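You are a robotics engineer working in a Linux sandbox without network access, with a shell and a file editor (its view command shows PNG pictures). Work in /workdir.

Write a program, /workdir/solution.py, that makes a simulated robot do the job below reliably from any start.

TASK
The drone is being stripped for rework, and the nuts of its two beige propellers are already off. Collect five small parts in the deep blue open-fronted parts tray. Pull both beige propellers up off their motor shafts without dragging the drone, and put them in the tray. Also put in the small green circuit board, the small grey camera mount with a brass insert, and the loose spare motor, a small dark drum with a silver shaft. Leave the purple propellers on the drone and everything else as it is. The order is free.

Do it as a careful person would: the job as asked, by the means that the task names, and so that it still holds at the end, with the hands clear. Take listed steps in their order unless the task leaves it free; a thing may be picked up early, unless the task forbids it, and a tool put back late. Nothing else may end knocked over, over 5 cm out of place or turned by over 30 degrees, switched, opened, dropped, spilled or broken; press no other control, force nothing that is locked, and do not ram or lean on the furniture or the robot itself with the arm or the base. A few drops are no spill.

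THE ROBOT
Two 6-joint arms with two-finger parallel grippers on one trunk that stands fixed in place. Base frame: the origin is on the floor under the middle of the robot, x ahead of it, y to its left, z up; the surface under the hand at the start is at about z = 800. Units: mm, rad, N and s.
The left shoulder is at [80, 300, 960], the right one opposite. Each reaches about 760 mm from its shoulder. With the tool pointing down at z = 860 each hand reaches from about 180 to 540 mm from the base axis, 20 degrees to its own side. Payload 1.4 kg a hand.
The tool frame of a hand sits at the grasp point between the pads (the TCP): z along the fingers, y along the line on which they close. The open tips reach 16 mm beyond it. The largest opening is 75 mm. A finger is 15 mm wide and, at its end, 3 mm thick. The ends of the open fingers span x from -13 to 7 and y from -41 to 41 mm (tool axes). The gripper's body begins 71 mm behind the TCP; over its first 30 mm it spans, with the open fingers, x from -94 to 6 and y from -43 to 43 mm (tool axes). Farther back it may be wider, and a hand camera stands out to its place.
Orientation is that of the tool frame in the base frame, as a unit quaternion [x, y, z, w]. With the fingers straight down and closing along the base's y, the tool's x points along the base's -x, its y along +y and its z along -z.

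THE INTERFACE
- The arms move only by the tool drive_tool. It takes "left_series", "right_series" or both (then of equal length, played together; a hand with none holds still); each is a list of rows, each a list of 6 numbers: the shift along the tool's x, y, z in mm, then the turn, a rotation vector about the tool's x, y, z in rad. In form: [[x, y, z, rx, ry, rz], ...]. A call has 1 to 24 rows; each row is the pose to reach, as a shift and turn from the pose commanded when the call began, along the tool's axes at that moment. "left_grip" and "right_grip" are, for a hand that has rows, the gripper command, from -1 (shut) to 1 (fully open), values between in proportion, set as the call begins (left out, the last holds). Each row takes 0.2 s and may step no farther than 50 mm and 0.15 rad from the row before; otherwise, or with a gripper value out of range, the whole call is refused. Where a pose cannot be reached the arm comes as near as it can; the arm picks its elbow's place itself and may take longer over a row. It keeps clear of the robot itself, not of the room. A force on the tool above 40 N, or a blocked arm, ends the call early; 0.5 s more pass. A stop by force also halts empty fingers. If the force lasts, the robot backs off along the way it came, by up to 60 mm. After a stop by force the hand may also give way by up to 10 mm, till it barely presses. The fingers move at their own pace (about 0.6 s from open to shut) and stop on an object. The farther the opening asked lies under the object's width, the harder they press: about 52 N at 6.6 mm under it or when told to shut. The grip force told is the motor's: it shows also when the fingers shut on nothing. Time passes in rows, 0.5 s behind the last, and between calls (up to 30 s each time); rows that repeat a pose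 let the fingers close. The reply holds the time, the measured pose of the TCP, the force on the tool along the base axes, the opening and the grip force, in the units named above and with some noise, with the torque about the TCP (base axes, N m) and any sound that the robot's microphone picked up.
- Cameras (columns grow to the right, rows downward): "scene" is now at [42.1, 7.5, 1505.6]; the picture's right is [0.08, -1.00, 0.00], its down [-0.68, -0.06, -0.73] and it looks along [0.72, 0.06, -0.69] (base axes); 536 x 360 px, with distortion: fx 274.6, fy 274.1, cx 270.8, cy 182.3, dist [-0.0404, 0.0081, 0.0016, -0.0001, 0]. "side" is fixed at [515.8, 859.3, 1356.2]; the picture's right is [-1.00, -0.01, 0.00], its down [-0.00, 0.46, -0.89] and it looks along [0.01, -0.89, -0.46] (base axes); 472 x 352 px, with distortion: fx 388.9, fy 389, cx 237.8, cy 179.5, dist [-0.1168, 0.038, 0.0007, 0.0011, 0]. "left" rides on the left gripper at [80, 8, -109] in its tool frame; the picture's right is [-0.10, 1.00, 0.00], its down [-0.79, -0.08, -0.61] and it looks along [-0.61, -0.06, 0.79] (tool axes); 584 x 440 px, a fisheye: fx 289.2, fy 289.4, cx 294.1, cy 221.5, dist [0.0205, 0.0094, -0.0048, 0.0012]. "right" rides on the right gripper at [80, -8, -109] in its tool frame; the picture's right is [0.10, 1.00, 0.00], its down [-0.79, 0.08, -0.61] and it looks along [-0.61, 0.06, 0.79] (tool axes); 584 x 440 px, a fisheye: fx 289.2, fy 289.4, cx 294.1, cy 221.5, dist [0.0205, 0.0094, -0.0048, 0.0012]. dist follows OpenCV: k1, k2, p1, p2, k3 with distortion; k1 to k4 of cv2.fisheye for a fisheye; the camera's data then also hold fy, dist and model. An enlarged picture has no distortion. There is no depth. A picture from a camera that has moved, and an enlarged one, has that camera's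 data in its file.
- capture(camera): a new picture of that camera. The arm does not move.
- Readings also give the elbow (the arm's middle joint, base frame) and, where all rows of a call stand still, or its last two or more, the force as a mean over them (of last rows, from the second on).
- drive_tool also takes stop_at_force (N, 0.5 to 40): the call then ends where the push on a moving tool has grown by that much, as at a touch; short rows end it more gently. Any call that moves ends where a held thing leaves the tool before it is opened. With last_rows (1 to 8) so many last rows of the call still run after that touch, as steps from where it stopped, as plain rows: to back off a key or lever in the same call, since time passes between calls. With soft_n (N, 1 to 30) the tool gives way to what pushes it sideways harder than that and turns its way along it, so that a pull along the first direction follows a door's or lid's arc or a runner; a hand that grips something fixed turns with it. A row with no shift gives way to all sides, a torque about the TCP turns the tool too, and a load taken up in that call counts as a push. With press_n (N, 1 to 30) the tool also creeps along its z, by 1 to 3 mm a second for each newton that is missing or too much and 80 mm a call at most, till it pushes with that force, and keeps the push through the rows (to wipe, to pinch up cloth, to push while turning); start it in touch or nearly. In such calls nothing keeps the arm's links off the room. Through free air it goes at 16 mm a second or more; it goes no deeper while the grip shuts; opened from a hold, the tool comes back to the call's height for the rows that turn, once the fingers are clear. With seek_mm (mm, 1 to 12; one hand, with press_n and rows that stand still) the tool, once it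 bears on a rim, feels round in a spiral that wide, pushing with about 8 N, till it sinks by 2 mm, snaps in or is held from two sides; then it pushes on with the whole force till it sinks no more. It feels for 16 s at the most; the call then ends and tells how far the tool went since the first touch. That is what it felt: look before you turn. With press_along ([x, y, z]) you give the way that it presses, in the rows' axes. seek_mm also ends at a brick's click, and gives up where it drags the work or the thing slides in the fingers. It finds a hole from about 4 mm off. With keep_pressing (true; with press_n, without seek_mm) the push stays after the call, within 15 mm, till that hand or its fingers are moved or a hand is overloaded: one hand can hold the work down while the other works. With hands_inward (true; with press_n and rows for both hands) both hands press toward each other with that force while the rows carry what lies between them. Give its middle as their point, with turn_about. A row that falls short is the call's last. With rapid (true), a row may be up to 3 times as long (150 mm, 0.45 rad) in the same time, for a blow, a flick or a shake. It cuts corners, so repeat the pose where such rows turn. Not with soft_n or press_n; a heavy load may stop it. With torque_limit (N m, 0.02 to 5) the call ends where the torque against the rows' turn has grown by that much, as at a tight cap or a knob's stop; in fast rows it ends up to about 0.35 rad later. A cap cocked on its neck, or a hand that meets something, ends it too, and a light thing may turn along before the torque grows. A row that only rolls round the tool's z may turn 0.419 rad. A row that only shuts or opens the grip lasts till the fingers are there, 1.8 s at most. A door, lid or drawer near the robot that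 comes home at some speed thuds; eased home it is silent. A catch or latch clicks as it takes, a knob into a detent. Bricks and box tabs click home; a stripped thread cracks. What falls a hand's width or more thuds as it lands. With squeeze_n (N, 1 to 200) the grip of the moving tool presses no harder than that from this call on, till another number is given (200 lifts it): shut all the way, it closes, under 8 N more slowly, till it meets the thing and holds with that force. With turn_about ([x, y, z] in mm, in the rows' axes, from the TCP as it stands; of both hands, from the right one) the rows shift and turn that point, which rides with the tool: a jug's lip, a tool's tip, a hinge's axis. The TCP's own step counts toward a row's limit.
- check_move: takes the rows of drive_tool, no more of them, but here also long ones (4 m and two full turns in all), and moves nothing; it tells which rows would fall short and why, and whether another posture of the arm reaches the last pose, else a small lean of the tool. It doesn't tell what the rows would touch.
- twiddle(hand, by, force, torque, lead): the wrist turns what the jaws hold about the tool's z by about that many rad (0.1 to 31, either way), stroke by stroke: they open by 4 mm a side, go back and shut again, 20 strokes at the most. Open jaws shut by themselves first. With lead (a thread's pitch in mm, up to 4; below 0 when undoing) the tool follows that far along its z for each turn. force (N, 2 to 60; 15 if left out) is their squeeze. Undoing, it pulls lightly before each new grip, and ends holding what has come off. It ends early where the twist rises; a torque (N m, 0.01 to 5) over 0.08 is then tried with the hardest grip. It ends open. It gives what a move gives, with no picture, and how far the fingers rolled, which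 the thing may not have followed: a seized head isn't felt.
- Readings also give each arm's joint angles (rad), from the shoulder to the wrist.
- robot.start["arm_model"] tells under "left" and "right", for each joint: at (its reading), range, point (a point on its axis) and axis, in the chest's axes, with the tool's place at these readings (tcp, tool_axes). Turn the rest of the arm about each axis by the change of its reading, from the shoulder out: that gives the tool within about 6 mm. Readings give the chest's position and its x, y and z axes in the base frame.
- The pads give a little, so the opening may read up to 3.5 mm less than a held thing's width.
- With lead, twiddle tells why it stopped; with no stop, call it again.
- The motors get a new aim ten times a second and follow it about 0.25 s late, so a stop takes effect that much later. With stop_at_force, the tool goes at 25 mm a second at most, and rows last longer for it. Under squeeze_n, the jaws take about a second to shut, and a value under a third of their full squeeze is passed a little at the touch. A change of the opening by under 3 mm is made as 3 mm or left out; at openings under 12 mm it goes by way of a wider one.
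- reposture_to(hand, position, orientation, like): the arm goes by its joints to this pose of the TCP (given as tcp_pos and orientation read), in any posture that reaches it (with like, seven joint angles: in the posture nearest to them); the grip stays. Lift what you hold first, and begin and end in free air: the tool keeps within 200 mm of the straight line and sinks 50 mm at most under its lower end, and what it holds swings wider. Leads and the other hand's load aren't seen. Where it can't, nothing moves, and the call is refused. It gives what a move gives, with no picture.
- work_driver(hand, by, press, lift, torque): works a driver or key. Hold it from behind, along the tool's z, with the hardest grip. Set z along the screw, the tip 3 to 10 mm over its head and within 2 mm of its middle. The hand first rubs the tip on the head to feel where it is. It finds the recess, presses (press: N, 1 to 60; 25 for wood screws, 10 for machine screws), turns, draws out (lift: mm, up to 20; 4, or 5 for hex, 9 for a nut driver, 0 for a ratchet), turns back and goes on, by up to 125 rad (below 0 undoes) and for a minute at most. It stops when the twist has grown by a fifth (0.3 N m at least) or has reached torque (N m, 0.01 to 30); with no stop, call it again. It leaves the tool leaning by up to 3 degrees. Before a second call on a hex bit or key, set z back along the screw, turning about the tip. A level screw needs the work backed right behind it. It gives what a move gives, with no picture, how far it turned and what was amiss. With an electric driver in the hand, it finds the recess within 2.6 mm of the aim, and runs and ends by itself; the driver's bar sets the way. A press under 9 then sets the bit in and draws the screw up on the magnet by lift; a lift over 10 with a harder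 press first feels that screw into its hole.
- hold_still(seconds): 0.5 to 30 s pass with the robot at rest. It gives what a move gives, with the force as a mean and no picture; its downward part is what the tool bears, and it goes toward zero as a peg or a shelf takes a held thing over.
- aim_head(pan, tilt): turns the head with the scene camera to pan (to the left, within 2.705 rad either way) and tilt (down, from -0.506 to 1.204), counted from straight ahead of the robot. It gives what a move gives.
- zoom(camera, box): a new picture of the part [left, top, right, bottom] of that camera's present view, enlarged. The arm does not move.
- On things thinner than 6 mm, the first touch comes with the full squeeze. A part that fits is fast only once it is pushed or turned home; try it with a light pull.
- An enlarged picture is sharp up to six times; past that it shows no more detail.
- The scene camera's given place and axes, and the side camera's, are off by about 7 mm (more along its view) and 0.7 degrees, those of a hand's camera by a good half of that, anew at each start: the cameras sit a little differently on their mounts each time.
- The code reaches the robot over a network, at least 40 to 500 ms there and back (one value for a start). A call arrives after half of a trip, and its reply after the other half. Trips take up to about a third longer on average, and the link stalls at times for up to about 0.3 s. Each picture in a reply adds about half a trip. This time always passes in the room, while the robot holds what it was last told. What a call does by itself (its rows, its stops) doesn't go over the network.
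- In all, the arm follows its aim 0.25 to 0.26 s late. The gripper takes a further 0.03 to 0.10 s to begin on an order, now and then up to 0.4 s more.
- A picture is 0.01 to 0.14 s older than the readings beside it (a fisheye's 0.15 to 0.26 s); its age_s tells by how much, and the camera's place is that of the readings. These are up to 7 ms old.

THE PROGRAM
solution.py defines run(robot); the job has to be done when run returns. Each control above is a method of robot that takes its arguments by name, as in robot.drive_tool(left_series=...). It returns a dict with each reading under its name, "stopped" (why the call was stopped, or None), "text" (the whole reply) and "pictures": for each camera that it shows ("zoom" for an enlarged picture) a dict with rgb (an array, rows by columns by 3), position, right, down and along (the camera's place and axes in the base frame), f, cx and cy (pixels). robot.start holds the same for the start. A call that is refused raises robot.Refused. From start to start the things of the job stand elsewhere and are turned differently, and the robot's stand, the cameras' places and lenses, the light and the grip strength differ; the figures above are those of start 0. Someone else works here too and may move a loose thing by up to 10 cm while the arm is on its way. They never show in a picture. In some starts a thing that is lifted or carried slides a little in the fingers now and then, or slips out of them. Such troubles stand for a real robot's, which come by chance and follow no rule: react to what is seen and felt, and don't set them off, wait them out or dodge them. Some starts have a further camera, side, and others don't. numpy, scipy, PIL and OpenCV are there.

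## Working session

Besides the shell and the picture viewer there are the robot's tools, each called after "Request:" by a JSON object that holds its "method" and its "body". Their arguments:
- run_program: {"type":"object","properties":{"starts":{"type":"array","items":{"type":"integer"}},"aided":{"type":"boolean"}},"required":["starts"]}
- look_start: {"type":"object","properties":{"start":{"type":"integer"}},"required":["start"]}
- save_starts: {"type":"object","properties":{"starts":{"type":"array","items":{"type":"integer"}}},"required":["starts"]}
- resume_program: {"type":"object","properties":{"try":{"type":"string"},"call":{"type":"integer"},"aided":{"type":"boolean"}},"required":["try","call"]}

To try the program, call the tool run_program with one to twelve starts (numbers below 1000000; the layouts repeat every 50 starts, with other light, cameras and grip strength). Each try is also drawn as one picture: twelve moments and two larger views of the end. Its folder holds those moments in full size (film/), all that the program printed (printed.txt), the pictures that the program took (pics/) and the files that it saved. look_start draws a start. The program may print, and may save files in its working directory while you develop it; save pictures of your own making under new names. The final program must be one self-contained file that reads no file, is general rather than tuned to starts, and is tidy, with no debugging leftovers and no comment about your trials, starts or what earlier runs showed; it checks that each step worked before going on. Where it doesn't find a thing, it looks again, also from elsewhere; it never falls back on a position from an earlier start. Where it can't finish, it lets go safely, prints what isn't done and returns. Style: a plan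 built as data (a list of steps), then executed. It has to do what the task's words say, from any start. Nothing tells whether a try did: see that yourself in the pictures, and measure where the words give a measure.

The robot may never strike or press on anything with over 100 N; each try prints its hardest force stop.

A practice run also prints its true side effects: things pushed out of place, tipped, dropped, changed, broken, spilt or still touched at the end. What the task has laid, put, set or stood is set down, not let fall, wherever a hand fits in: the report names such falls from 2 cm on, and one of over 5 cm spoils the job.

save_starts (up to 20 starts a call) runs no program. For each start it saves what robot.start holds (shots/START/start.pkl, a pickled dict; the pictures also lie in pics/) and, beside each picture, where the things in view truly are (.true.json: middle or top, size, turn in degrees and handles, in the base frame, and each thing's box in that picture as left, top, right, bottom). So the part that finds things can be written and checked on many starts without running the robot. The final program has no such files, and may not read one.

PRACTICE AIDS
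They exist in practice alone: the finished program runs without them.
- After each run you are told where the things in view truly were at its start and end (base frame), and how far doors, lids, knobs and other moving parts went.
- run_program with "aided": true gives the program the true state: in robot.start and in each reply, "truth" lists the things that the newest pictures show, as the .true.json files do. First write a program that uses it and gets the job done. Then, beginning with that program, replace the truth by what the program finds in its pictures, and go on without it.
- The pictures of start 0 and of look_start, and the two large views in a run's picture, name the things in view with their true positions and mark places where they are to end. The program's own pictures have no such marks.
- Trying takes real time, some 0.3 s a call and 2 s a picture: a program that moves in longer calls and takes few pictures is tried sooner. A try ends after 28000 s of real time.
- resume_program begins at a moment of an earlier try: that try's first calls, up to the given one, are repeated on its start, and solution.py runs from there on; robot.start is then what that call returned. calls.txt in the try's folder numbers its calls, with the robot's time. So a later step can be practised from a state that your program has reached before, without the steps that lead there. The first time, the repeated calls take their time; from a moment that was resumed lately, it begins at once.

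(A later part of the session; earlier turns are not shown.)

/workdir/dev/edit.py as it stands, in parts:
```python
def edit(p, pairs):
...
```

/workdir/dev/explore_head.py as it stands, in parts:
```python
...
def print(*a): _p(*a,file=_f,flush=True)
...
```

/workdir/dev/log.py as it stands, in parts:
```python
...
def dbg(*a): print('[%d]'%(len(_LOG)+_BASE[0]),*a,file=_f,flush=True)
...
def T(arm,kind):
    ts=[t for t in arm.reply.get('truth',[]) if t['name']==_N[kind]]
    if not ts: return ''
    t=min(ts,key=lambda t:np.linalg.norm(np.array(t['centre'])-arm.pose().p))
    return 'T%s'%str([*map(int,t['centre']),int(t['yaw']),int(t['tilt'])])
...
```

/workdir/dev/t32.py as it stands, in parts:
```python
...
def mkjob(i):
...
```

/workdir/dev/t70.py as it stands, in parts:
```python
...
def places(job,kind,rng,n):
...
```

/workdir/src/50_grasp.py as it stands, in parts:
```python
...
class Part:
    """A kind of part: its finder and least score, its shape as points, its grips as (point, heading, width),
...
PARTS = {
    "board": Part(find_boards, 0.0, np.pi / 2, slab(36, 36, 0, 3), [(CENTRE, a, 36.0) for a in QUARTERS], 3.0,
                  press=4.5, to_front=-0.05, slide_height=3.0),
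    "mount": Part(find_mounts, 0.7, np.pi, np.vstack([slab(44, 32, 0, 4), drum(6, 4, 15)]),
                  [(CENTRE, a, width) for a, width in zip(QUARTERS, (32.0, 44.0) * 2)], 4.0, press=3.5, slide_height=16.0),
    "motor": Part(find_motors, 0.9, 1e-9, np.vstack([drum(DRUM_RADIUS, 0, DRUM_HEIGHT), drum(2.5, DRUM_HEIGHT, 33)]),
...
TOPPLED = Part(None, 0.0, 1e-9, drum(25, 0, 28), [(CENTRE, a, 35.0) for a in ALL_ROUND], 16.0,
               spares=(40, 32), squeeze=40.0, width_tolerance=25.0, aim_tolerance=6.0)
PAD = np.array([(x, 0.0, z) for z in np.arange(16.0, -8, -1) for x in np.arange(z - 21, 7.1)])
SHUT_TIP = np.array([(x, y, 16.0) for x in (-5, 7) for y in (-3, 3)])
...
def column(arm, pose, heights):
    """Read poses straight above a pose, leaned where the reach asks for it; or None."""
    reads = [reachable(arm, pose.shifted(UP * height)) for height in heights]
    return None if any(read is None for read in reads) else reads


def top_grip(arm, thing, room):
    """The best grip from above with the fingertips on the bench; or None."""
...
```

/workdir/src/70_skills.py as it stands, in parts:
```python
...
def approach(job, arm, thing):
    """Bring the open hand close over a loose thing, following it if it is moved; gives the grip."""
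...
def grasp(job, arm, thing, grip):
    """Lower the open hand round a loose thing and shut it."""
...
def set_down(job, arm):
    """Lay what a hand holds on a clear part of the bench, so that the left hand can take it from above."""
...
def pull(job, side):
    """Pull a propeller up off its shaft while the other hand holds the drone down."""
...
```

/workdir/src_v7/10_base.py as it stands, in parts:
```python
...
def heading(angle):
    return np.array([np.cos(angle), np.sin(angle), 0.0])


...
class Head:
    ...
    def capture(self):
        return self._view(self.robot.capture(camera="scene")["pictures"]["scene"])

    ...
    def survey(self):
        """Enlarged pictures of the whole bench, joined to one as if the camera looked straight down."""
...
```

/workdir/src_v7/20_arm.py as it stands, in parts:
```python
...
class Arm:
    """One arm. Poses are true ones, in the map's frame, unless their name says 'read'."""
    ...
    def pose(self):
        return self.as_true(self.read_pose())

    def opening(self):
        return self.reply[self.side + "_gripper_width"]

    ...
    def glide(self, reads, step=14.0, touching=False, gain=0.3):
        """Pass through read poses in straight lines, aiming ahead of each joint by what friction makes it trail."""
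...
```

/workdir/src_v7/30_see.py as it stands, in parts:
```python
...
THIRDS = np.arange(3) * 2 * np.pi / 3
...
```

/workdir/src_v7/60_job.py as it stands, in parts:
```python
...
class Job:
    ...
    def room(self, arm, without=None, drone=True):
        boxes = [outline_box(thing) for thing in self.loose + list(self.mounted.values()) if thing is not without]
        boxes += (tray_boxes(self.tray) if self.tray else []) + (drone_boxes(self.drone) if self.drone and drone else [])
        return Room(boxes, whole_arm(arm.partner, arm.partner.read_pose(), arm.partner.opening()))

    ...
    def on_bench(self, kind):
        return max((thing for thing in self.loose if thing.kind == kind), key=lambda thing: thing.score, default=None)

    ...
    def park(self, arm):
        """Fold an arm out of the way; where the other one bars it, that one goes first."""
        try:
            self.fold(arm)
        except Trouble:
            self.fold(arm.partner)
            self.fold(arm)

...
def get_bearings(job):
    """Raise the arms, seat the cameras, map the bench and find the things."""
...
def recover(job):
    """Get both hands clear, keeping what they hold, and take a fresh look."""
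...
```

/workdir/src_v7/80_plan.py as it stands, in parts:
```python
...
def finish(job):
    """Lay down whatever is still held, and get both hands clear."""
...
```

```bash
cd /workdir && cat src/20_arm.py; grep -n "class Thing" -A22 src/*.py | cut -d- -f3- | head -40; grep -n "BLADE_PITCH\b" src/*.py | head -3; cat dev/t70.py
```

```text
# ---------------------------------------------------------------- the arms

UPPER_ARM, FOREARM, WRIST_LINK, ELBOW_BEND = 264.0, 252.24, 74.0, 0.2402
WRIST_TO_TCP = np.array([44.0, 0.0, 166.3])
JOINT_LOW = np.array([-2.4, -1.45, 0.62, -1.49, -1.45, -2.0])
JOINT_HIGH = np.array([2.4, 2.0, 2.95, 1.49, 1.45, 2.0])
BENDING = np.array([0, -0.49, 1, -0.51, 0, 0])  # bends the elbow without turning the hand
FINGER_CORNER = np.array([6.5, 0.0, 15.5])
FRICTION_LAG, SHOULDER_LAG = np.array([3, 7, 6, 5, 4, 3]) / 1000, np.array([0, 7.5, 0, 0, 0, 0]) / 1000


class Arm:
    """One arm. Poses are true ones, in the map's frame, unless their name says 'read'."""

    def __init__(self, robot, side):
        self.robot, self.side = robot, side
        self.sign = 1.0 if side == "left" else -1.0
        self.root = np.array(robot.start["chest position"]) + [60.0, 300.0 * self.sign, 0.0]
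        self.reply = robot.start
        self.commanded = self.read_pose()
        self.camera = self.commanded.inverse() @ View(robot.start["pictures"][side]).pose
        # Joint offsets (6) and the map's shift and turn (6), tracked by a Kalman filter.
        self.errors = np.zeros(12)
        self.covariance = np.diag(np.r_[rad([1.0, 1.0, 1.5, 3.0, 3.0, 3.0]), [10.0] * 3, [0.01] * 3] ** 2)
        self.sag = np.zeros(6)
        self.partner, self.located, self.mishaps = None, False, []
        self.popped = False  # whether the propeller on this arm's side has come loose

    # -- kinematics

    def links(self, q):
        """The tool's pose, and a point and the direction of each joint's axis."""
        R, p = np.eye(3), self.root.copy()
        points, axes = [], []
        offsets = ([0, 0, 0], [20, 0, 0], [0, 0, UPPER_ARM], [-60, 0, 245], [0, 0, WRIST_LINK], [0, 0, 0])
        for angle, offset, axis in zip(q, offsets, np.eye(3)[[2, 1, 1, 1, 0, 2]]):
            p = p + R @ offset
            points.append(p)
            axes.append(R @ axis)
            R = R @ turn(axis * angle)
        return Pose(p + R @ WRIST_TO_TCP, R), np.array(points), np.array(axes)

    def joints(self, read):
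        """Joint angles for a read pose; the elbow's goes below its limit where the pose is too far."""
        wrist = read.p - read.R @ WRIST_TO_TCP - self.root
        yaw = np.arctan2(wrist[1], wrist[0])
        m = turn(-yaw * UP) @ read.R
        pitch = wrap(np.arctan2(m[0, 2], m[2, 2]) - np.pi * 0.75) + np.pi * 0.75
        r = np.hypot(wrist[0], wrist[1]) - 20 - WRIST_LINK * np.sin(pitch)
        z = wrist[2] - WRIST_LINK * np.cos(pitch)
        bend = np.arccos(np.clip((r * r + z * z - UPPER_ARM ** 2 - FOREARM ** 2) / (2 * UPPER_ARM * FOREARM), -1, 1))
        shoulder = np.arctan2(r, z) - np.arctan2(FOREARM * np.sin(bend), UPPER_ARM + FOREARM * np.cos(bend))
        elbow = bend + ELBOW_BEND
        return np.array([yaw, shoulder, elbow, pitch - shoulder - elbow,
                         -np.arcsin(np.clip(m[1, 2], -1, 1)), np.arctan2(m[1, 0], m[1, 1])])

    def _error_matrix(self, read):
        _, points, axes = self.links(self.joints(read))
        return np.hstack([np.vstack([np.cross(axes, read.p - points).T, axes.T]), np.eye(6)])

    def as_true(self, read):
        return read.nudged(self._error_matrix(read) @ self.errors)

    def as_read(self, pose):
        read = pose
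        for _ in range(3):
            read = pose.nudged(-self._error_matrix(read) @ self.errors)
        return read

    def slack(self, read):
        """How far the nearest joint is from its limit; below zero the pose is out of reach."""
        q = self.joints(read)
        return min((q - JOINT_LOW).min(), (JOINT_HIGH - q).min())

    def doubt(self, pose):
        """A penalty for each time that the hand failed at about this pose."""
        twists = (pose.twist_to(other) for other in self.mishaps)
        return sum(6 for twist in twists if np.linalg.norm(twist[:3]) < 20 and np.linalg.norm(twist[3:]) < rad(10))

    # -- readings

    def read_pose(self):
        return Pose(np.array(self.reply[self.side + "_tcp_pos"]),
                    Rotation.from_quat(self.reply[self.side + "_orientation"]).as_matrix())

    def pose(self):
        return self.as_true(self.read_pose())

    def opening(self):
        return self.reply[self.side + "_gripper_width"]

    # -- moving

    def drive(self, reads, opening=None, **options):
        """Run through read poses, skipping one or two that are out of reach; raises Trouble at a refusal or a stop."""
        if opening is not None:
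            options[self.side + "_grip"] = float(np.clip(2 * opening / FULL_OPENING - 1, -1, 1))
        shorts = 0
        while reads:
            steps = [self.commanded.inverse() @ read for read in reads[:24]]
            options[self.side + "_series"] = [np.r_[s.p, turn_of(s.R)].tolist() for s in steps]
            try:
                self.reply = self.partner.reply = self.robot.drive_tool(**options)
            except self.robot.Refused as refusal:
                raise Trouble(f"a move was refused: {refusal}") from None
            self.popped |= "pop" in str(self.reply.get("heard"))
            short = re.search(r"out of reach[^\n]*?row (\d+)", self.reply["text"])
            done = int(short[1]) if short else len(steps)
            self.commanded = self.read_pose() if short or self.reply["stopped"] else reads[done - 1]
            shorts += bool(short)
            if self.reply["stopped"] or shorts > 2:
                raise Trouble(self.reply["stopped"] or f"the {self.side} arm cannot go that way")
            reads = reads[done:]
            if short and reads:
                reads = self.commanded.line_to(reads[0]) + reads[1:]

    def push_by(self, shift, step=4.0):
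        """Shift the aim, keeping whatever lead it has over the soft joints."""
        self.drive(self.commanded.line_to(self.commanded.shifted(shift), step))

    def glide(self, reads, step=14.0, touching=False, gain=0.3):
        """Pass through read poses in straight lines, aiming ahead of each joint by what friction makes it trail."""
        if not reads:
            raise Trouble(f"the {self.side} hand cannot reach that far")
        path, rows = [self.read_pose()], [self.commanded]
        for read in reads:
            path += path[-1].line_to(read, step, max(0.08, step / 320))
        q = np.array([self.joints(read) for read in path])
        lags = (FRICTION_LAG + SHOULDER_LAG * q[1:, 1:2].clip(0)) * np.tanh(np.diff(q, axis=0) / 0.0015)
        aims = q[1:] + self.sag + lags
        aims += np.maximum(JOINT_LOW[2] - aims[:, 2:3], 0) * BENDING
        for aim in np.clip(aims, JOINT_LOW, JOINT_HIGH):
            rows += rows[-1].line_to(self.links(aim)[0], 48.0, 0.145)
        self.drive(rows[1:])
        miss = np.linalg.norm(self.read_pose().p - reads[-1].p)
        dbg("glide", self.side, len(rows) - 1, touching, self.read_pose().p - reads[-1].p, (q[-1] - self.joints(self.read_pose())) * 1e3, self.sag * 1e3)  # dev
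        if not touching and miss > 25:
            raise Trouble(f"something holds the {self.side} hand back")
        if not touching and miss < 13:
            self.sag = np.clip(self.sag + gain * (q[-1] - self.joints(self.read_pose())), -0.05, 0.05)

    def settle(self, pose):
        """Bring the hand to rest at the pose, asking less with each go; tells whether it got there."""
        for within in (2.0, 2.0, 2.5, 3.0, 4.0):
            if np.linalg.norm(self.pose().p - pose.p) < within:
                return True
            self.glide([self.as_read(pose)], 6.0, gain=1.1 / within)
        return np.linalg.norm(self.pose().p - pose.p) < 4.5

    def lean_on(self, pose, depth):
        """Lower the hand slowly toward a depth under the pose, so that it rests lightly on what is there."""
        self.glide([self.as_read(pose.shifted(-depth * UP))], 4.0, touching=True)

    def relax(self, depth):
        """Ease the push of a hand that rests on something, or it would slide as soon as the fingers move."""
        self.drive(self.commanded.line_to(self.links(self.joints(self.read_pose()) + self.sag)[0].shifted(-depth * UP)))

    def grip(self, opening, squeeze=200.0, rows=5):
        with contextlib.suppress(Trouble):
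            self.drive([self.commanded] * rows, opening, squeeze_n=float(squeeze))
        return self.opening()

    # -- the hand camera

    def look(self, load=None):
        return self.own_view(self.robot.capture(camera=self.side)["pictures"][self.side], load)

    def own_view(self, picture, load=None):
        """A picture of this hand's camera, placed where the hand is, with the hand and its load masked."""
        view = View(picture)
        own, half = view.placed(self.camera), self.opening() / 2
        finger = [(x, y, z) for x, z, thick in ((8, 17, 3), (-6, 17, 3), (8, -12, 9), (8, -58, 34), (8, -73, 34), (-97, -58, 34))
                  for y in (half - 1, half + thick)]
        body = [(x, y, z) for x, z in ((9, -62), (9, -95), (-15, -150), (-97, -62)) for y in (-46, 0, 46)]
        mask = np.zeros(view.usable.shape, np.uint8)
        for points in (np.array(finger), np.array(finger) * [1, -1, 1], body):
            cv2.fillConvexPoly(mask, cv2.convexHull(own.pixels(points).astype(np.int32)), 1)
        for pixel in () if load is None else own.pixels(load[:, :3]).astype(int):
            cv2.circle(mask, pixel.tolist(), 14, 1, -1)
        view.usable = view.usable & (cv2.dilate(mask, np.ones((7, 7))) == 0)
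        return view.placed(self.pose() @ self.camera)

    def calibrate_camera(self):
        """Find the camera's true seat on the hand from the open fingertips, dark before a light wall."""
        view = View(self.robot.capture(camera=self.side)["pictures"][self.side])
        self.camera = self.read_pose().inverse() @ view.pose
        own, rays = view.placed(self.camera), []
        half = self.opening() / 2 + 1.9
        for side in (-1, 1):
            u, v = own.pixels(FINGER_CORNER + [0, side * half, 0]).astype(int)
            patch = cv2.resize(view.rgb[v - 30:v + 40, u - 35:u + 35].max(-1), None, fx=4, fy=4,
                               interpolation=cv2.INTER_CUBIC)
            light, dark = np.percentile(patch, [70, 2])
            _, labels, stats, _ = cv2.connectedComponentsWithStats((patch < 0.55 * light + 0.45 * dark).astype(np.uint8))
            finger = np.bincount(labels[-1], minlength=2)[1:].argmax() + 1
            if light < 1.8 * dark or len(stats) < 2 or not 8 < stats[finger, cv2.CC_STAT_TOP] < 230:
                return False
            rows, columns = np.nonzero(labels == finger)
            tip = np.array([columns[rows <= rows.min() + 3].mean(), rows.min()])
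            rays.append(self.camera.R @ own.local_rays((tip + 0.5) / 4 - 0.5 + [u - 35, v - 30]))
        ranges = np.linalg.lstsq(np.array([-rays[0], rays[1]]).T, [0, 2 * half, 0], rcond=None)[0]
        left, right = rays[0] * ranges[0], rays[1] * ranges[1]
        seat = FINGER_CORNER - (left + right) / 2
        if np.linalg.norm(right - left - [0, 2 * half, 0]) > 3.5 or np.linalg.norm(seat - self.camera.p) > 24:
            return False
        self.camera = Pose(seat, self.camera.R)
        return True

    def correct(self, fix):
        """Take in a measured pose of the hand camera."""
        read, seen = self.read_pose(), fix.pose @ self.camera.inverse()
        lever = np.eye(6)
        lever[:3, 3:] = np.cross(np.eye(3), seen.p - fix.pose.p).T
        noise = lever @ np.linalg.inv(fix.information) @ lever.T
        noise += np.diag(np.r_[[0.01 * max(seen.p[2] - BENCH, 30)] * 3, [0.003] * 3] ** 2)
        self.covariance += np.diag(np.r_[[0.002] * 3, [0.006] * 3, [1.0] * 3, [0.002] * 3] ** 2)
        H = self._error_matrix(read)
        gain = self.covariance @ H.T @ np.linalg.inv(H @ self.covariance @ H.T + noise)
        self.errors += gain @ (read.twist_to(seen) - H @ self.errors)
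        self.covariance -= gain @ H @ self.covariance
        self.located = True


src/30_see.py:15:class Thing:
    """Something seen. Its x axis runs along its long side, or along a blade; p is on what it rests on."""
    kind: str
    p: np.ndarray
    yaw: float = 0.0
    score: float = 0.0
    toppled: bool = False

    @property
    def pose(self):
        return Pose(self.p, turn(self.yaw * UP))

    @property
    def part(self):
        return TOPPLED if self.toppled else PARTS[self.kind]


def around(point, radius):
    return (point[0] - radius, point[0] + radius), (point[1] - radius, point[1] + radius)


def peaks(score, least, apart):
    """Local maxima of a score picture, the best first."""
src/30_see.py:5:BLADE_PITCH, HUB_HEIGHT = rad(22), 7.0
src/50_grasp.py:157:            pose = propeller.pose @ on_blade(point + 1.5 * UP, angle + askew, BLADE_PITCH + steeper, sweep, flip, arm.sign)
src/50_grasp.py:167:                    best = pose, on_blade(point, angle, BLADE_PITCH, sweep - arm.sign * askew, flip, arm.sign)
import sys
__name__='x'
exec(open('/workdir/dev/t32.py').read())
def places(job,kind,rng,n):
    out=[]
    walls=Room([box(job.tray,(-118,118),(-75,75),BENCH+125)],trunk=False)
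    while len(out)<n:
        p=np.r_[job.drone.p[0]+rng.uniform(-360,-90),job.tray.p[1]+rng.uniform(-380,150),BENCH]
        t=Thing(kind,p,rng.uniform(0,6.3))
        g=walls.gaps(as_balls(t.pose.carry(t.part.shape))).min()
        if 1<g<120: out.append((t,g))
    return out
if len(sys.argv)>1:
  for kind in sys.argv[1:]:
    rng=np.random.default_rng(0);res=[]
    for i in range(0,29,2):
        job,L=mkjob(i)
        for t,g in places(job,kind,rng,12 if kind!='motor' else 6):
            l=top_grip(job.left,t,job.room(job.left,t));r=l or top_grip(job.right,t,job.room(job.right,t))
            res.append((g,bool(l),bool(r)))
    res=np.array(res)
    print(kind,[f'{lo}-{hi}: n{m.sum()} left {res[m,1].mean():.2f} any {res[m,2].mean():.2f}' for lo,hi in((0,15),(15,30),(30,60),(60,120)) for m in[(res[:,0]>lo)&(res[:,0]<=hi)]],flush=True)
```

```bash
cd /workdir && cat dev/log.py dev/build.sh dev/final.py; ls runs | tail -5; cat src/40_room.py | head -90
```

```text
# ---- development only
import pickle,time,traceback
np.set_printoptions(precision=1,suppress=True,linewidth=190)
_f=open("out.txt","w")
def dbg(*a): print('[%d]'%(len(_LOG)+_BASE[0]),*a,file=_f,flush=True)
_LOG=[];LIMIT=[900,45];_T0=time.time()
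class Logged:
    def __init__(s,r): s._r=r;s.start=r.start;s.Refused=r.Refused
    def __getattr__(s,name):
        def f(**kw):
            if len(_LOG)>LIMIT[0] or time.time()-_T0>LIMIT[1]*60: raise SystemExit('dev limit')
            o=getattr(s._r,name)(**kw);_LOG.append((name,kw,o))
            if o.get('stopped'): dbg('STOPPED',o['stopped'])
            for l in o.get('text','').split('\n'):
                if not any(l.startswith(x) for x in('clock','left_','right_','chest','head pan','taken','left joints allow','right joints allow')) and 'times; it has' not in l: dbg('TEXT',l)
            return o
        return f
_run=run
def run(robot):
    try: _run(Logged(robot))
    except SystemExit: dbg('DEV LIMIT')
    except Exception: dbg(traceback.format_exc());raise
    finally: pickle.dump((robot.start,_LOG),open('log.pkl','wb'))
_N={'board':'circuit board','mount':'printed camera mount','motor':'spare motor','propeller':'propeller','drone':'racing drone'}
def T(arm,kind):
    ts=[t for t in arm.reply.get('truth',[]) if t['name']==_N[kind]]
    if not ts: return ''
    t=min(ts,key=lambda t:np.linalg.norm(np.array(t['centre'])-arm.pose().p))
    return 'T%s'%str([*map(int,t['centre']),int(t['yaw']),int(t['tilt'])])
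_OWN={'Job','Arm','Head','BenchMap','View','Pose','Thing','Held','Heap','Grip','BareBench'}
def checkpoint(job,name=None):
    class P(pickle.Pickler):
        def persistent_id(s,o):
            if o is getattr(job,'first_views',0): return 'None_'
            if o is job.robot: return 'robot'
            if isinstance(o,type) and o.__name__ in _OWN: return o.__name__
    if job.map:
        with open(name or 'ck_%d.pkl'%(len(_LOG)+_BASE[0]),'wb') as f: P(f,2).dump(job)
_BASE=[0]
RESUME=None
def resumed(job): return restore(job.robot,RESUME) if RESUME else job
def restore(robot,path):
    class U(pickle.Unpickler):
        def persistent_load(s,n): return robot if n=='robot' else None if n=='None_' else globals()[n]
    _BASE[0]=int(path[:-4].split('_')[-1])
    return U(open(path,'rb')).load()
#!/bin/bash
# build.sh [checkpoint [extra.py]]
cd /workdir; cat src/[1-8]*.py $2 dev/log.py > solution.py
[ -n "$1" ] && echo "RESUME='/workdir/$1'" >> solution.py
python3 -c "import ast;ast.parse(open('solution.py').read())"
"""Builds the final solution.py from src without the development lines."""
import ast,glob,re
src=''.join(open(f).read() for f in sorted(glob.glob('/workdir/src/[1-8]*.py')))
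out=''.join(l for l in src.splitlines(True) if not l.rstrip().endswith('# dev'))
tree=ast.parse(out)
assert not re.search(r'\b(dbg|checkpoint|resumed|T)\(',out)
used={n.id for n in ast.walk(tree) if isinstance(n,ast.Name) and isinstance(n.ctx,ast.Load)}|{n.attr for n in ast.walk(tree) if isinstance(n,ast.Attribute) and isinstance(n.ctx,ast.Load)}
made={n.id for n in ast.walk(tree) if isinstance(n,ast.Name) and isinstance(n.ctx,ast.Store)}|{n.attr for n in ast.walk(tree) if isinstance(n,ast.Attribute) and isinstance(n.ctx,ast.Store)}
made|={n.name for n in ast.walk(tree) if isinstance(n,(ast.FunctionDef,ast.ClassDef))}|{(a.asname or a.name) for n in ast.walk(tree) if isinstance(n,(ast.Import,ast.ImportFrom)) for a in n.names}
print('unused:',sorted(m for m in made-used if not m.startswith('_') and m!='run'))
for f in [n for n in ast.walk(tree) if isinstance(n,ast.FunctionDef)]:
    ld={n.id for n in ast.walk(f) if isinstance(n,ast.Name) and isinstance(n.ctx,ast.Load)}
    st={n.id for n in ast.walk(f) if isinstance(n,ast.Name) and isinstance(n.ctx,ast.Store)}|{a.arg for a in f.args.args}
    if st-ld-{'_','self'}: print(' unused in',f.name,st-ld-{'_'})
print(len(out.splitlines()),'lines; longest',max(map(len,out.splitlines())))
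open('/workdir/solution.py','w').write(out)
036_start39
037_start185
037_start188
037_start203
037_start212


# ---------------------------------------------------------------- keeping clear of things

FOREARM_EDGES = np.array([(x - 60.0, y, z, 22.0) for x in (-26, 26) for y in (-26, 26) for z in range(0, 220, 24)])


def spaced(low, high, gap=14.0):
    return np.linspace(low, high, int(np.ceil((high - low) / gap)) + 1)


@functools.lru_cache(maxsize=None)
def hand_shape(opening, sign):
    """Balls (x, y, z, radius) in the tool's frame: the fingers' ends, and the rest of the hand."""
    sections = ((16, -5, 2), (8, -13, 3.5), (0, -20, 5), (-12, -31, 7.5),
                (-28, -45, 14), (-42, -62, 20), (-55, -97, 28), (-71, -97, 32))
    fingers = np.array([(x, side * (opening / 2 + out), z, 0.0) for z, back, thick in sections for side in (-1, 1)
                        for x in spaced(back, 7) for out in (0, thick)])
    body = [(x, y, z, 0) for z in (-75, -95) for x in spaced(-97, 7) for y in spaced(-45, 45) if abs(y) == 45 or x in (-97, 7)]
    body += [(-85, y, -102, 12) for y in (-10, 10)] + [(-44, 0, z, 30) for z in (-115, -145)]
    body += [(x, 0.1 * sign * x, -122, 9) for x in range(-6, 80, 12)] + [(85, 8 * sign, -117, 19)]
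    ends = fingers[:, 2] > -20
    return fingers[ends], np.vstack([fingers[~ends], body])


def as_balls(points):
    return np.c_[points, np.zeros(len(points))]


def carried(pose, balls):
    return np.c_[pose.carry(balls[:, :3]), balls[:, 3]]


def gap_between(balls, others):
    """For each ball, the gap to the nearest of the others."""
    return (cdist(balls[:, :3], others[:, :3]) - others[:, 3]).min(1) - balls[:, 3]


def arm_shape(arm, read):
    """Balls round the square forearm and the wrist."""
    q = arm.joints(read) + arm.errors[:6]
    _, points, axes = arm.links(q)
    forearm = Pose(points[2], turn(q[0] * UP) @ turn([0, q[1] + q[2], 0]))
    wrist = np.c_[[points[3], points[4], points[4] - 60 * axes[4]], [40.0, 37.0, 37.0]]
    return np.vstack([carried(forearm, FOREARM_EDGES), wrist]) + np.r_[arm.errors[6:9], 0]


def whole_arm(arm, read, opening):
    """Balls that the other arm keeps clear of."""
    hand = np.vstack(hand_shape(round(opening), arm.sign))
    return np.vstack([carried(arm.as_true(read), hand[::-2]), arm_shape(arm, read)]) + [0, 0, 0, 8]


def box(frame, x_range, y_range, top):
    """An upright box, given along a thing's axes."""
    middle = frame.pose.carry([np.mean(x_range), np.mean(y_range), 0])
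    return [middle[0], middle[1], frame.yaw, np.ptp(x_range) / 2, np.ptp(y_range) / 2, top]


def tray_boxes(tray):
    x, y, rim = TRAY_LENGTH / 2, TRAY_WIDTH / 2, BENCH + TRAY_HEIGHT
    sides = [box(tray, along, np.multiply(across, side), rim) for side in (-1, 1)
             for along, across in (((-x, x), (y - 3, y + 2)), ((x - 5, x), (y - 11, y)))]
    return sides + [box(tray, (-x, 20 - x), (-y, y), rim), box(tray, (x - 10, x), (-y, y), BENCH + TRAY_FRONT + 3)]


def drone_boxes(drone):
    """The drone, its mat and the cluttered back of the bench; the origin is midway between the front motors."""
    motors = [box(drone, (-14, 14), (y - 14, y + 14), BENCH + 54) for y in (-MOTOR_SPACING / 2, MOTOR_SPACING / 2)]
    return motors + [box(drone, x, y, BENCH + top) for x, y, top in (
        ((-90, 400), (-900, 900), 12), ((-28, 200), (-115, 115), 26), ((-15, 200), (-20, 20), 60),
        ((10, 200), (-25, 25), 102), ((70, 210), (-160, 160), 58), ((-10, 400), (240, 900), 85),
        ((-90, 400), (440, 900), 50), ((-90, 400), (-900, -320), 85))]


class Room:
    """Upright boxes, and the balls of the other arm, that an arm keeps clear of."""

    def __init__(self, boxes=(), balls=None, trunk=True):
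        self.boxes = np.array([[0, 0, 0, 185, 420, BENCH + 100]] * trunk + list(boxes), float)
        self.balls = balls

    def gaps(self, balls):
        x, y, yaw, half_x, half_y, top = self.boxes.T[:, :, None]
        dx, dy = balls[:, 0] - x, balls[:, 1] - y
        out = np.array([abs(dx * np.cos(yaw) + dy * np.sin(yaw)) - half_x,
                        abs(dy * np.cos(yaw) - dx * np.sin(yaw)) - half_y, balls[:, 2] - top])
        gaps = (np.linalg.norm(np.maximum(out, 0), axis=0) + np.minimum(out.max(0), 0)).min(0)
        if self.balls is not None:
            return np.minimum(gaps - balls[:, 3], gap_between(balls, self.balls))
```

```bash
cd /workdir && cp -r src src_v8pre && python3 - <<'E'
exec(open('/workdir/dev/edit.py').read())
edit('src/30_see.py',[("    toppled: bool = False\n","    toppled: bool = False\n    by_edges: bool = False\n"),
("        return TOPPLED if self.toppled else PARTS[self.kind]","        return TOPPLED if self.toppled else BLADE_EDGES if self.by_edges else PARTS[self.kind]")])
edit('src/50_grasp.py',[("PAD = np.array(","""BLADE_EDGES = Part(find_propellers, 0.3, 2 * np.pi / 3, PARTS["propeller"].shape,
                   [(radius * heading(a), a + half, 12.0) for radius in (28, 46) for a in THIRDS for half in (0, np.pi)], 5.0,
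                   squeeze=10.0, press=3.0, width_tolerance=5.0, aim_tolerance=7.0)
PAD = np.array(""")])
E
cat > dev/t72.py <<'E'
import sys
__name__='x'
sys.argv=sys.argv[:1]
exec(open('/workdir/dev/t70.py').read())
rng=np.random.default_rng(0);res=[]
for i in range(0,29,3):
    job,L=mkjob(i)
    for t,g in places(job,'propeller',rng,12):
        l=top_grip(job.left,t,job.room(job.left,t));r=l or top_grip(job.right,t,job.room(job.right,t))
        t.by_edges=True
        e=r or top_grip(job.left,t,job.room(job.left,t)) or top_grip(job.right,t,job.room(job.right,t))
        res.append((g,bool(l),bool(r),bool(e)))
res=np.array(res)
print([f'{lo}-{hi}: n{m.sum()} left {res[m,1].mean():.2f} any {res[m,2].mean():.2f} edge {res[m,3].mean():.2f}' for lo,hi in((0,15),(15,30),(30,60),(60,120)) for m in[(res[:,0]>lo)&(res[:,0]<=hi)]],flush=True)
E
cat dev/t32.py | head -30; dev/build.sh; time python3 dev/t72.py
```

```text
exec(open('/workdir/dev/lib.py').read());exec(open('/workdir/dev/layouts.py').read())
dbg=lambda *a:None
def mkjob(i):
    L=layout(i);job=Job(FakeRobot(i));job.tray=L['tray'];job.drone=drone_at(L['A'].p,L['B'].p)
    for t in (L['A'],L['B']): t.p[2]=838.5
    job.drone=drone_at(L['A'].p,L['B'].p)
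    job.mounted={'left':L['A'],'right':L['B']};job.loose=[]
    job.left.reply=job.right.reply=r=dict(job.left.reply)
    for a in job.arms:
        P=a.links(PARKED[a.side])[0];r[a.side+'_tcp_pos']=P.p;r[a.side+'_orientation']=Rotation.from_matrix(P.R).as_quat();a.commanded=P
    return job,L
def desc(job,arm,pose):
    pr=job.mounted.get(arm.side);room=job.room(arm,pr,False);rd=arm.as_read(pose)
    q=arm.joints(rd);sl=min(arm.slack(arm.as_read(pose.shifted(h*UP))) for h in(0,30,60))
    return f"{'B%4d'%np.degrees(np.arctan2(*(pose.p-pr.p)[1::-1])) if pr else 'P'} hd {np.degrees(np.arctan2(*pose.R[1::-1,2])):4.0f} pit {np.degrees(np.arcsin(-pose.R[2,2])):2.0f} gap {room.clearance(arm,rd,20 if pr else 0):3.0f} sl {sl:.2f}"
if __name__=='__main__':
  for i in range(29):
    job,L=mkjob(i);out=[f"{i:2d} d{L['d'][:2].astype(int)} T{(L['tray'].p-L['A'].p)[:2].astype(int)} {np.degrees(L['tray'].yaw)%360:3.0f}"]
    try:
        P=drone_poses(job);out+=[desc(job,a,P[a]) for a in job.arms]
    except Trouble as t: out.append(str(t))
    for side in('left','right'):
        m=job.mounted.pop(side)
        try: P=drone_poses(job);a=getattr(job,side);out.append(desc(job,a,P[a]))
        except Trouble as t: out.append(str(t))
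        job.mounted[side]=m
    print(' | '.join(out),flush=True)
['0-15: n23 left 0.04 any 0.13 edge 0.52', '15-30: n25 left 0.48 any 0.48 edge 0.92', '30-60: n31 left 0.77 any 0.84 edge 0.94', '60-120: n41 left 0.71 any 0.80 edge 0.98']
real	0m29.719s
user	0m28.688s
sys	0m0.336s
```

```bash
cd /workdir && cat > dev/x_edge.py <<'E'


def run(robot):
    job = Job(robot)
    get_bearings(job)
    rng = np.random.default_rng(int(abs(job.tray.p[0] * 100)))
    pull(job, "right")
    set_down(job, job.right)
    job.survey()
    for n in range(5):
        Arm.doubt, old = (lambda s, pose: rng.uniform(0, 40)), Arm.doubt
        try:
            thing = job.on_bench("propeller")
            thing.by_edges = True
            arm = job.left if n % 3 or not top_grip(job.right, thing, job.room(job.right, thing)) else job.right
            job.park(arm.partner)
            grip = approach(job, arm, thing)
            Arm.doubt = old
            dbg("EDGE radius", np.linalg.norm((grip.pose.p - thing.p)[:2]).round(), "x.out", (grip.pose.R[:2, 0] @ (grip.pose.p - thing.p)[:2]).round(), T(arm, "propeller"))
            grasp(job, arm, thing, grip)
            arm.glide(column(arm, grip.pose, [8, 25]))
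            dbg("LIFTED", arm.opening(), T(arm, "propeller"))
            job.robot.capture(camera=arm.side)
            job.held[arm.side].by_blade = True
            set_down(job, arm)
            dbg("DOWN", T(arm, "propeller"))
            job.survey()
        except Exception as e:
            dbg("EXC", traceback.format_exc()[-300:])
            recover(job)
        Arm.doubt = old
    finish(job)
E
dev/build.sh "" dev/x_edge.py
```

```text
(no output)
```

Request:
{"method": "run_program", "body": {"starts": [185,203,188], "aided": true}}

```text
start 185: the program ran to its end; ended at 334 s after 186 calls; force stops 0; side effects: none; picture: runs/038_start185/film.png
truly, at the start (base frame, mm): propeller middle [716.0, -32.0, 842.0], turned -90.0 degrees; parts bin middle [446.0, 230.0, 862.0], turned -67.0 degrees; propeller middle [696.0, -224.0, 842.0], turned -90.0 degrees; spare motor middle [560.0, -5.0, 802.0], turned 179.0 degrees; circuit board middle [456.0, 40.0, 801.0], turned -94.0 degrees; printed camera mount middle [401.0, -25.0, 807.0], turned 127.0 degrees; circuit board middle [650.0, 290.0, 806.0], turned -82.0 degrees; brass insert middle [401.0, -25.0, 817.0], slid to 0.0 (shut 0.0, open 5.0); battery pack middle [660.0, 450.0, 824.0], turned -90.0 degrees; front left motor middle [698.0, -211.0, 831.0], turned to 0.0 degrees (shut 0.0, open 360.0); spare motor's bell middle [560.0, -5.0, 811.0], turned to -0.0 degrees (shut 0.0, open 360.0); solder reel middle [745.0, 170.0, 843.0], turned to -0.0 degrees (shut 0.0, open 360.0); solder dispenser middle [736.0, 170.0, 829.0], turned -90.0 degrees; plug of the red pack middle [660.0, 577.0, 809.0], turned 0.0 degrees; battery pack middle [740.0, 480.0, 824.0], turned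 -90.0 degrees; battery checker middle [800.0, 290.0, 817.0], turned -86.0 degrees
truly, at the end (base frame, mm): propeller middle [717.0, -32.0, 842.0], turned -89.0 degrees; parts bin middle [446.0, 230.0, 862.0], turned -67.0 degrees; propeller middle [483.0, 568.0, 804.0], turned 101.0 degrees; circuit board middle [456.0, 40.0, 801.0], turned -94.0 degrees; printed camera mount middle [401.0, -25.0, 807.0], turned 127.0 degrees
truly, parts that move: brass insert slides from 0 (shut) to 5 (open) mm: 0 at the start, 0 to 0 on the way, 0 at the end; front left motor turns from 0 (shut) to 360 (open) degrees: 0 at the start, -6.8 to 0 on the way, -6.8 at the end; spare motor's bell turns from 0 (shut) to 360 (open) degrees: -0 at the start, -0 to -0 on the way, -0 at the end; solder reel turns from 0 (shut) to 360 (open) degrees: -0 at the start, -0 to -0 on the way, -0 at the end; front right motor turns from 0 (shut) to 360 (open) degrees: 0 at the start, 0 to 1.2 on the way, 0.7 at the end; front battery strap turns from -12 (shut) to 35 (open) degrees: -0 at the start, -0.1 to -0 on the way, -0.1 at the end; rear left motor turns from 0 (shut) to 360 (open) degrees: 0 at the start, 0 to 0 on the way, -0 at the end; rear battery strap turns from -12 (shut) to 35 (open) degrees: 0 at the start, 0 to 0 on the way, 0 at the end

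start 203: the program ran to its end; ended at 315 s after 188 calls; force stops 0; side effects: none; picture: runs/038_start203/film.png
truly, at the start (base frame, mm): propeller middle [766.0, 118.0, 842.0], turned -90.0 degrees; parts bin middle [490.0, 420.0, 862.0], turned -7.0 degrees; propeller middle [746.0, -74.0, 842.0], turned -90.0 degrees; spare motor middle [476.0, 215.0, 802.0], turned 97.0 degrees; circuit board middle [409.0, 241.0, 801.0], turned 114.0 degrees; printed camera mount middle [495.0, 89.0, 807.0], turned -139.0 degrees; spare motor's bell middle [476.0, 215.0, 811.0], turned to -0.0 degrees (shut 0.0, open 360.0); brass insert middle [495.0, 89.0, 817.0], slid to 0.0 (shut 0.0, open 5.0); circuit board middle [700.0, 440.0, 806.0], turned -82.0 degrees; front left motor middle [748.0, -61.0, 831.0], turned to 0.0 degrees (shut 0.0, open 360.0)
truly, at the end (base frame, mm): propeller middle [767.0, 117.0, 842.0], turned -94.0 degrees; parts bin middle [490.0, 420.0, 862.0], turned -7.0 degrees; propeller middle [518.0, -9.0, 804.0], turned 133.0 degrees; circuit board middle [409.0, 241.0, 801.0], turned 114.0 degrees; printed camera mount middle [495.0, 89.0, 807.0], turned -139.0 degrees
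truly, parts that move: spare motor's bell turns from 0 (shut) to 360 (open) degrees: -0 at the start, -0 to -0 on the way, -0 at the end; brass insert slides from 0 (shut) to 5 (open) mm: 0 at the start, 0 to 0 on the way, 0 at the end; front left motor turns from 0 (shut) to 360 (open) degrees: 0 at the start, -13.2 to 0 on the way, -6.4 at the end; front right motor turns from 0 (shut) to 360 (open) degrees: 0 at the start, -3.5 to 0.5 on the way, -3.4 at the end; front battery strap turns from -12 (shut) to 35 (open) degrees: -0 at the start, -0 to -0 on the way, -0 at the end; rear battery strap turns from -12 (shut) to 35 (open) degrees: 0 at the start, 0 to 0 on the way, -0 at the end; rear right motor turns from 0 (shut) to 360 (open) degrees: 0 at the start, 0 to 0 on the way, 0 at the end; solder reel turns from 0 (shut) to 360 (open) degrees: -0 at the start, -0 to -0 on the way, -0 at the end

start 188: the program ran to its end; ended at 343 s after 192 calls; force stops 0; side effects: none; picture: runs/038_start188/film.png
truly, at the start (base frame, mm): propeller middle [766.0, 118.0, 842.0], turned -90.0 degrees; parts bin middle [549.0, 470.0, 862.0], turned -23.0 degrees; propeller middle [746.0, -74.0, 842.0], turned -90.0 degrees; spare motor middle [518.0, 163.0, 802.0], turned 173.0 degrees; circuit board middle [397.0, 201.0, 801.0], turned -33.0 degrees; printed camera mount middle [499.0, -17.0, 807.0], turned -38.0 degrees; spare motor's bell middle [518.0, 163.0, 811.0], turned to -0.0 degrees (shut 0.0, open 360.0); brass insert middle [499.0, -17.0, 817.0], slid to -0.0 (shut 0.0, open 5.0); circuit board middle [700.0, 440.0, 806.0], turned -82.0 degrees; solder reel middle [795.0, 320.0, 843.0], turned to -0.0 degrees (shut 0.0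, open 360.0); front right motor middle [753.0, 120.0, 831.0], turned to 0.0 degrees (shut 0.0, open 360.0); solder dispenser middle [786.0, 320.0, 829.0], turned -90.0 degrees; front left motor middle [748.0, -61.0, 831.0], turned to 0.0 degrees (shut 0.0, open 360.0); battery pack middle [710.0, 600.0, 824.0], turned -90.0 degrees
truly, at the end (base frame, mm): propeller middle [767.0, 117.0, 842.0], turned -91.0 degrees; parts bin middle [549.0, 470.0, 862.0], turned -23.0 degrees; propeller middle [529.0, 291.0, 804.0], turned 79.0 degrees; spare motor middle [518.0, 163.0, 802.0], turned 173.0 degrees; circuit board middle [397.0, 201.0, 801.0], turned -33.0 degrees; printed camera mount middle [499.0, -17.0, 807.0], turned -38.0 degrees
truly, parts that move: spare motor's bell turns from 0 (shut) to 360 (open) degrees: -0 at the start, -0 to -0 on the way, -0 at the end; brass insert slides from 0 (shut) to 5 (open) mm: -0 at the start, -0 to -0 on the way, -0 at the end; solder reel turns from 0 (shut) to 360 (open) degrees: -0 at the start, -0 to -0 on the way, -0 at the end; front right motor turns from 0 (shut) to 360 (open) degrees: 0 at the start, -2.5 to 0.1 on the way, -1.3 at the end; front left motor turns from 0 (shut) to 360 (open) degrees: 0 at the start, -21.1 to 0.4 on the way, -21.1 at the end; front battery strap turns from -12 (shut) to 35 (open) degrees: -0 at the start, -0.1 to -0 on the way, -0.1 at the end; rear right motor turns from 0 (shut) to 360 (open) degrees: 0 at the start, 0 to 0 on the way, 0 at the end; rear battery strap turns from -12 (shut) to 35 (open) degrees: 0 at the start, 0 to 0 on the way, -0 at the end
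```

```bash
cd /workdir && for s in 185 203 188; do echo == $s; grep -E "\] (grip |EDGE|down|shut|LIFTED|laid|DOWN|EXC|TROUBLE)" runs/038_start$s/out.txt | tail -n +4 | cut -c1-150 | head -45; done
```

```text
== 185
[79] grip propeller right lean 0 12.0 30.0 29
[83] EXC  stays(thing, job.look_for(arm, thing)) and arm.slack(arm.as_read(thing.pose @ hold)) > 0.04
[94] grip propeller left lean 42 12.0 42.0 16
[99] EDGE radius 52.0 x.out 39.0 T[414, -175, 804, -46, 0]
[102] down [-0.3  1.2  0.8] T[414, -175, 804, -46, 0]
[103] shut 5.8 [-3.3  1.1 -1.5] T[407, -171, 826, -51, 35]
[104] EXC Traceback (most recent call last):
[116] grip propeller left lean 42 12.0 42.0 14
[121] EDGE radius 34.0 x.out 25.0 T[415, -178, 804, -50, 0]
[124] down [-0.2  0.8 -0. ] T[415, -178, 804, -50, 0]
[125] shut 7.2 [-3.8 -0.1 -3.6] T[412, -176, 821, -51, 28]
[126] LIFTED 1.2 T[409, -168, 852, -40, 69]
[133] laid [ 5.   1.6 13.5  0.5 -1.4 -0.2] 1.2 T[492, 528, 845, 67, 70]
[136] DOWN T[492, 550, 804, 86, 0]
[146] grip propeller left lean 14 12.0 42.0 26
[150] EDGE radius 48.0 x.out 46.0 T[492, 550, 804, 86, 0]
[153] down [ 1.   0.1 -0.5] T[492, 550, 804, 86, 0]
[154] shut 1.7 [-1.1 -0.3 -4.7] T[488, 542, 842, 98, 63]
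[155] EXC Traceback (most recent call last):
[166] grip propeller left lean 14 12.0 42.0 27
[170] EDGE radius 48.0 x.out 46.0 T[481, 567, 804, 102, 0]
[173] down [ 0.6 -0.4 -0.4] T[481, 567, 804, 102, 0]
[174] shut 6.0 [-1.2 -1.7 -2.5] T[484, 563, 818, 101, 24]
[175] EXC Traceback (most recent call last):
== 203
[83] grip propeller right lean 0 12.0 42.0 34
[87] EDGE radius 46.0 x.out -46.0 T[464, -90, 804, -74, 0]
[90] down [-0.4 -0.2  1. ] T[464, -90, 804, -74, 0]
[91] shut 10.6 [-0.5  2.1  1.2] T[465, -90, 804, -72, 0]
[92] LIFTED 10.6 T[463, -90, 827, -72, 1]
[99] laid [ 0.6  0.5  0.9  0.1  0.  -0.2] 10.6 T[453, -61, 804, 134, 1]
[102] DOWN T[453, -61, 804, 134, 0]
[112] grip propeller left lean 28 12.0 42.0 25
[116] EDGE radius 32.0 x.out 28.0 T[453, -61, 804, 134, 0]
[119] down [0.3 0.9 0.2] T[453, -61, 804, 134, 0]
[120] shut 9.4 [-1.1  1.5 -0.9] T[455, -60, 809, 132, 19]
[121] EXC     self.drive(rows[1:])
[133] grip propeller left lean 21 12.0 30.0 24
[137] EDGE radius 49.0 x.out 46.0 T[455, -63, 804, 137, 0]
[140] down [ 0.5 -1.8  0.2] T[455, -63, 804, 137, 0]
[141] shut 5.2 [-0.8 -1.9 -2.6] T[452, -66, 813, 133, 29]
[142] EXC Traceback (most recent call last):
[153] grip propeller right lean 0 12.0 30.0 32
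[157] EXC  stays(thing, job.look_for(arm, thing)) and arm.slack(arm.as_read(thing.pose @ hold)) > 0.04
[168] grip propeller left lean 21 12.0 42.0 21
[172] EDGE radius 49.0 x.out 46.0 T[516, -9, 804, 136, 0]
[175] down [ 0.4 -0.9  0.6] T[516, -9, 804, 136, 0]
[176] shut 5.4 [-0.8  0.6 -1.8] T[515, -9, 812, 132, 27]
[177] EXC Traceback (most recent call last):
== 188
[84] grip propeller right lean 35 12.0 42.0 3
[88] EDGE radius 51.0 x.out 41.0 T[578, 61, 804, -47, 0]
[91] down [ 0.1  1.2 -0.6] T[578, 61, 804, -47, 0]
[92] shut 2.9 [-5.9  2.8 -2.9] T[579, 69, 821, -21, 59]
[93] EXC Traceback (most recent call last):
[104] grip propeller left lean 35 12.0 42.0 22
[108] EDGE radius 51.0 x.out 41.0 T[579, 78, 804, -37, 0]
[111] down [ 0.4 -1.  -0.8] T[579, 78, 804, -37, 0]
[112] shut 0.4 [-4.7 -7.  -4.3] T[582, 79, 823, 4, 72]
[113] EXC Traceback (most recent call last):
[124] grip propeller left lean 28 12.0 42.0 25
[128] EDGE radius 24.0 x.out -22.0 T[578, 95, 804, -19, 0]
[131] down [-1.5  1.   0.2] T[578, 95, 804, -19, 0]
[132] shut 3.1 [-10.5   1.5  -4.4] T[583, 95, 824, -17, 55]
[133] EXC Traceback (most recent call last):
[144] grip propeller right lean 35 12.0 30.0 16
[148] EDGE radius 51.0 x.out 41.0 T[578, 87, 804, -7, 0]
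[151] down [-1.1 -1.7  0.6] T[578, 87, 804, -7, 0]
[152] shut 0.0 [-8.3 -3.1 -2.6] T[591, 82, 804, -13, 0]
[153] EXC Traceback (most recent call last):
[164] grip propeller left lean 28 12.0 42.0 24
[168] EDGE radius 32.0 x.out 28.0 T[592, 83, 804, -11, 0]
[171] down [ 0.3  0.1 -0.3] T[592, 83, 804, -11, 0]
[172] shut 7.2 [-3.6  0.6 -4.7] T[589, 83, 820, -12, 26]
[173] LIFTED 1.5 T[585, 87, 856, -2, 69]
[179] laid [ 2.3  1.7 13.2  0.7 -0.9  0.4] 2.5 T[526, 275, 837, 69, 52]
[182] DOWN T[529, 291, 804, 79, 0]
```

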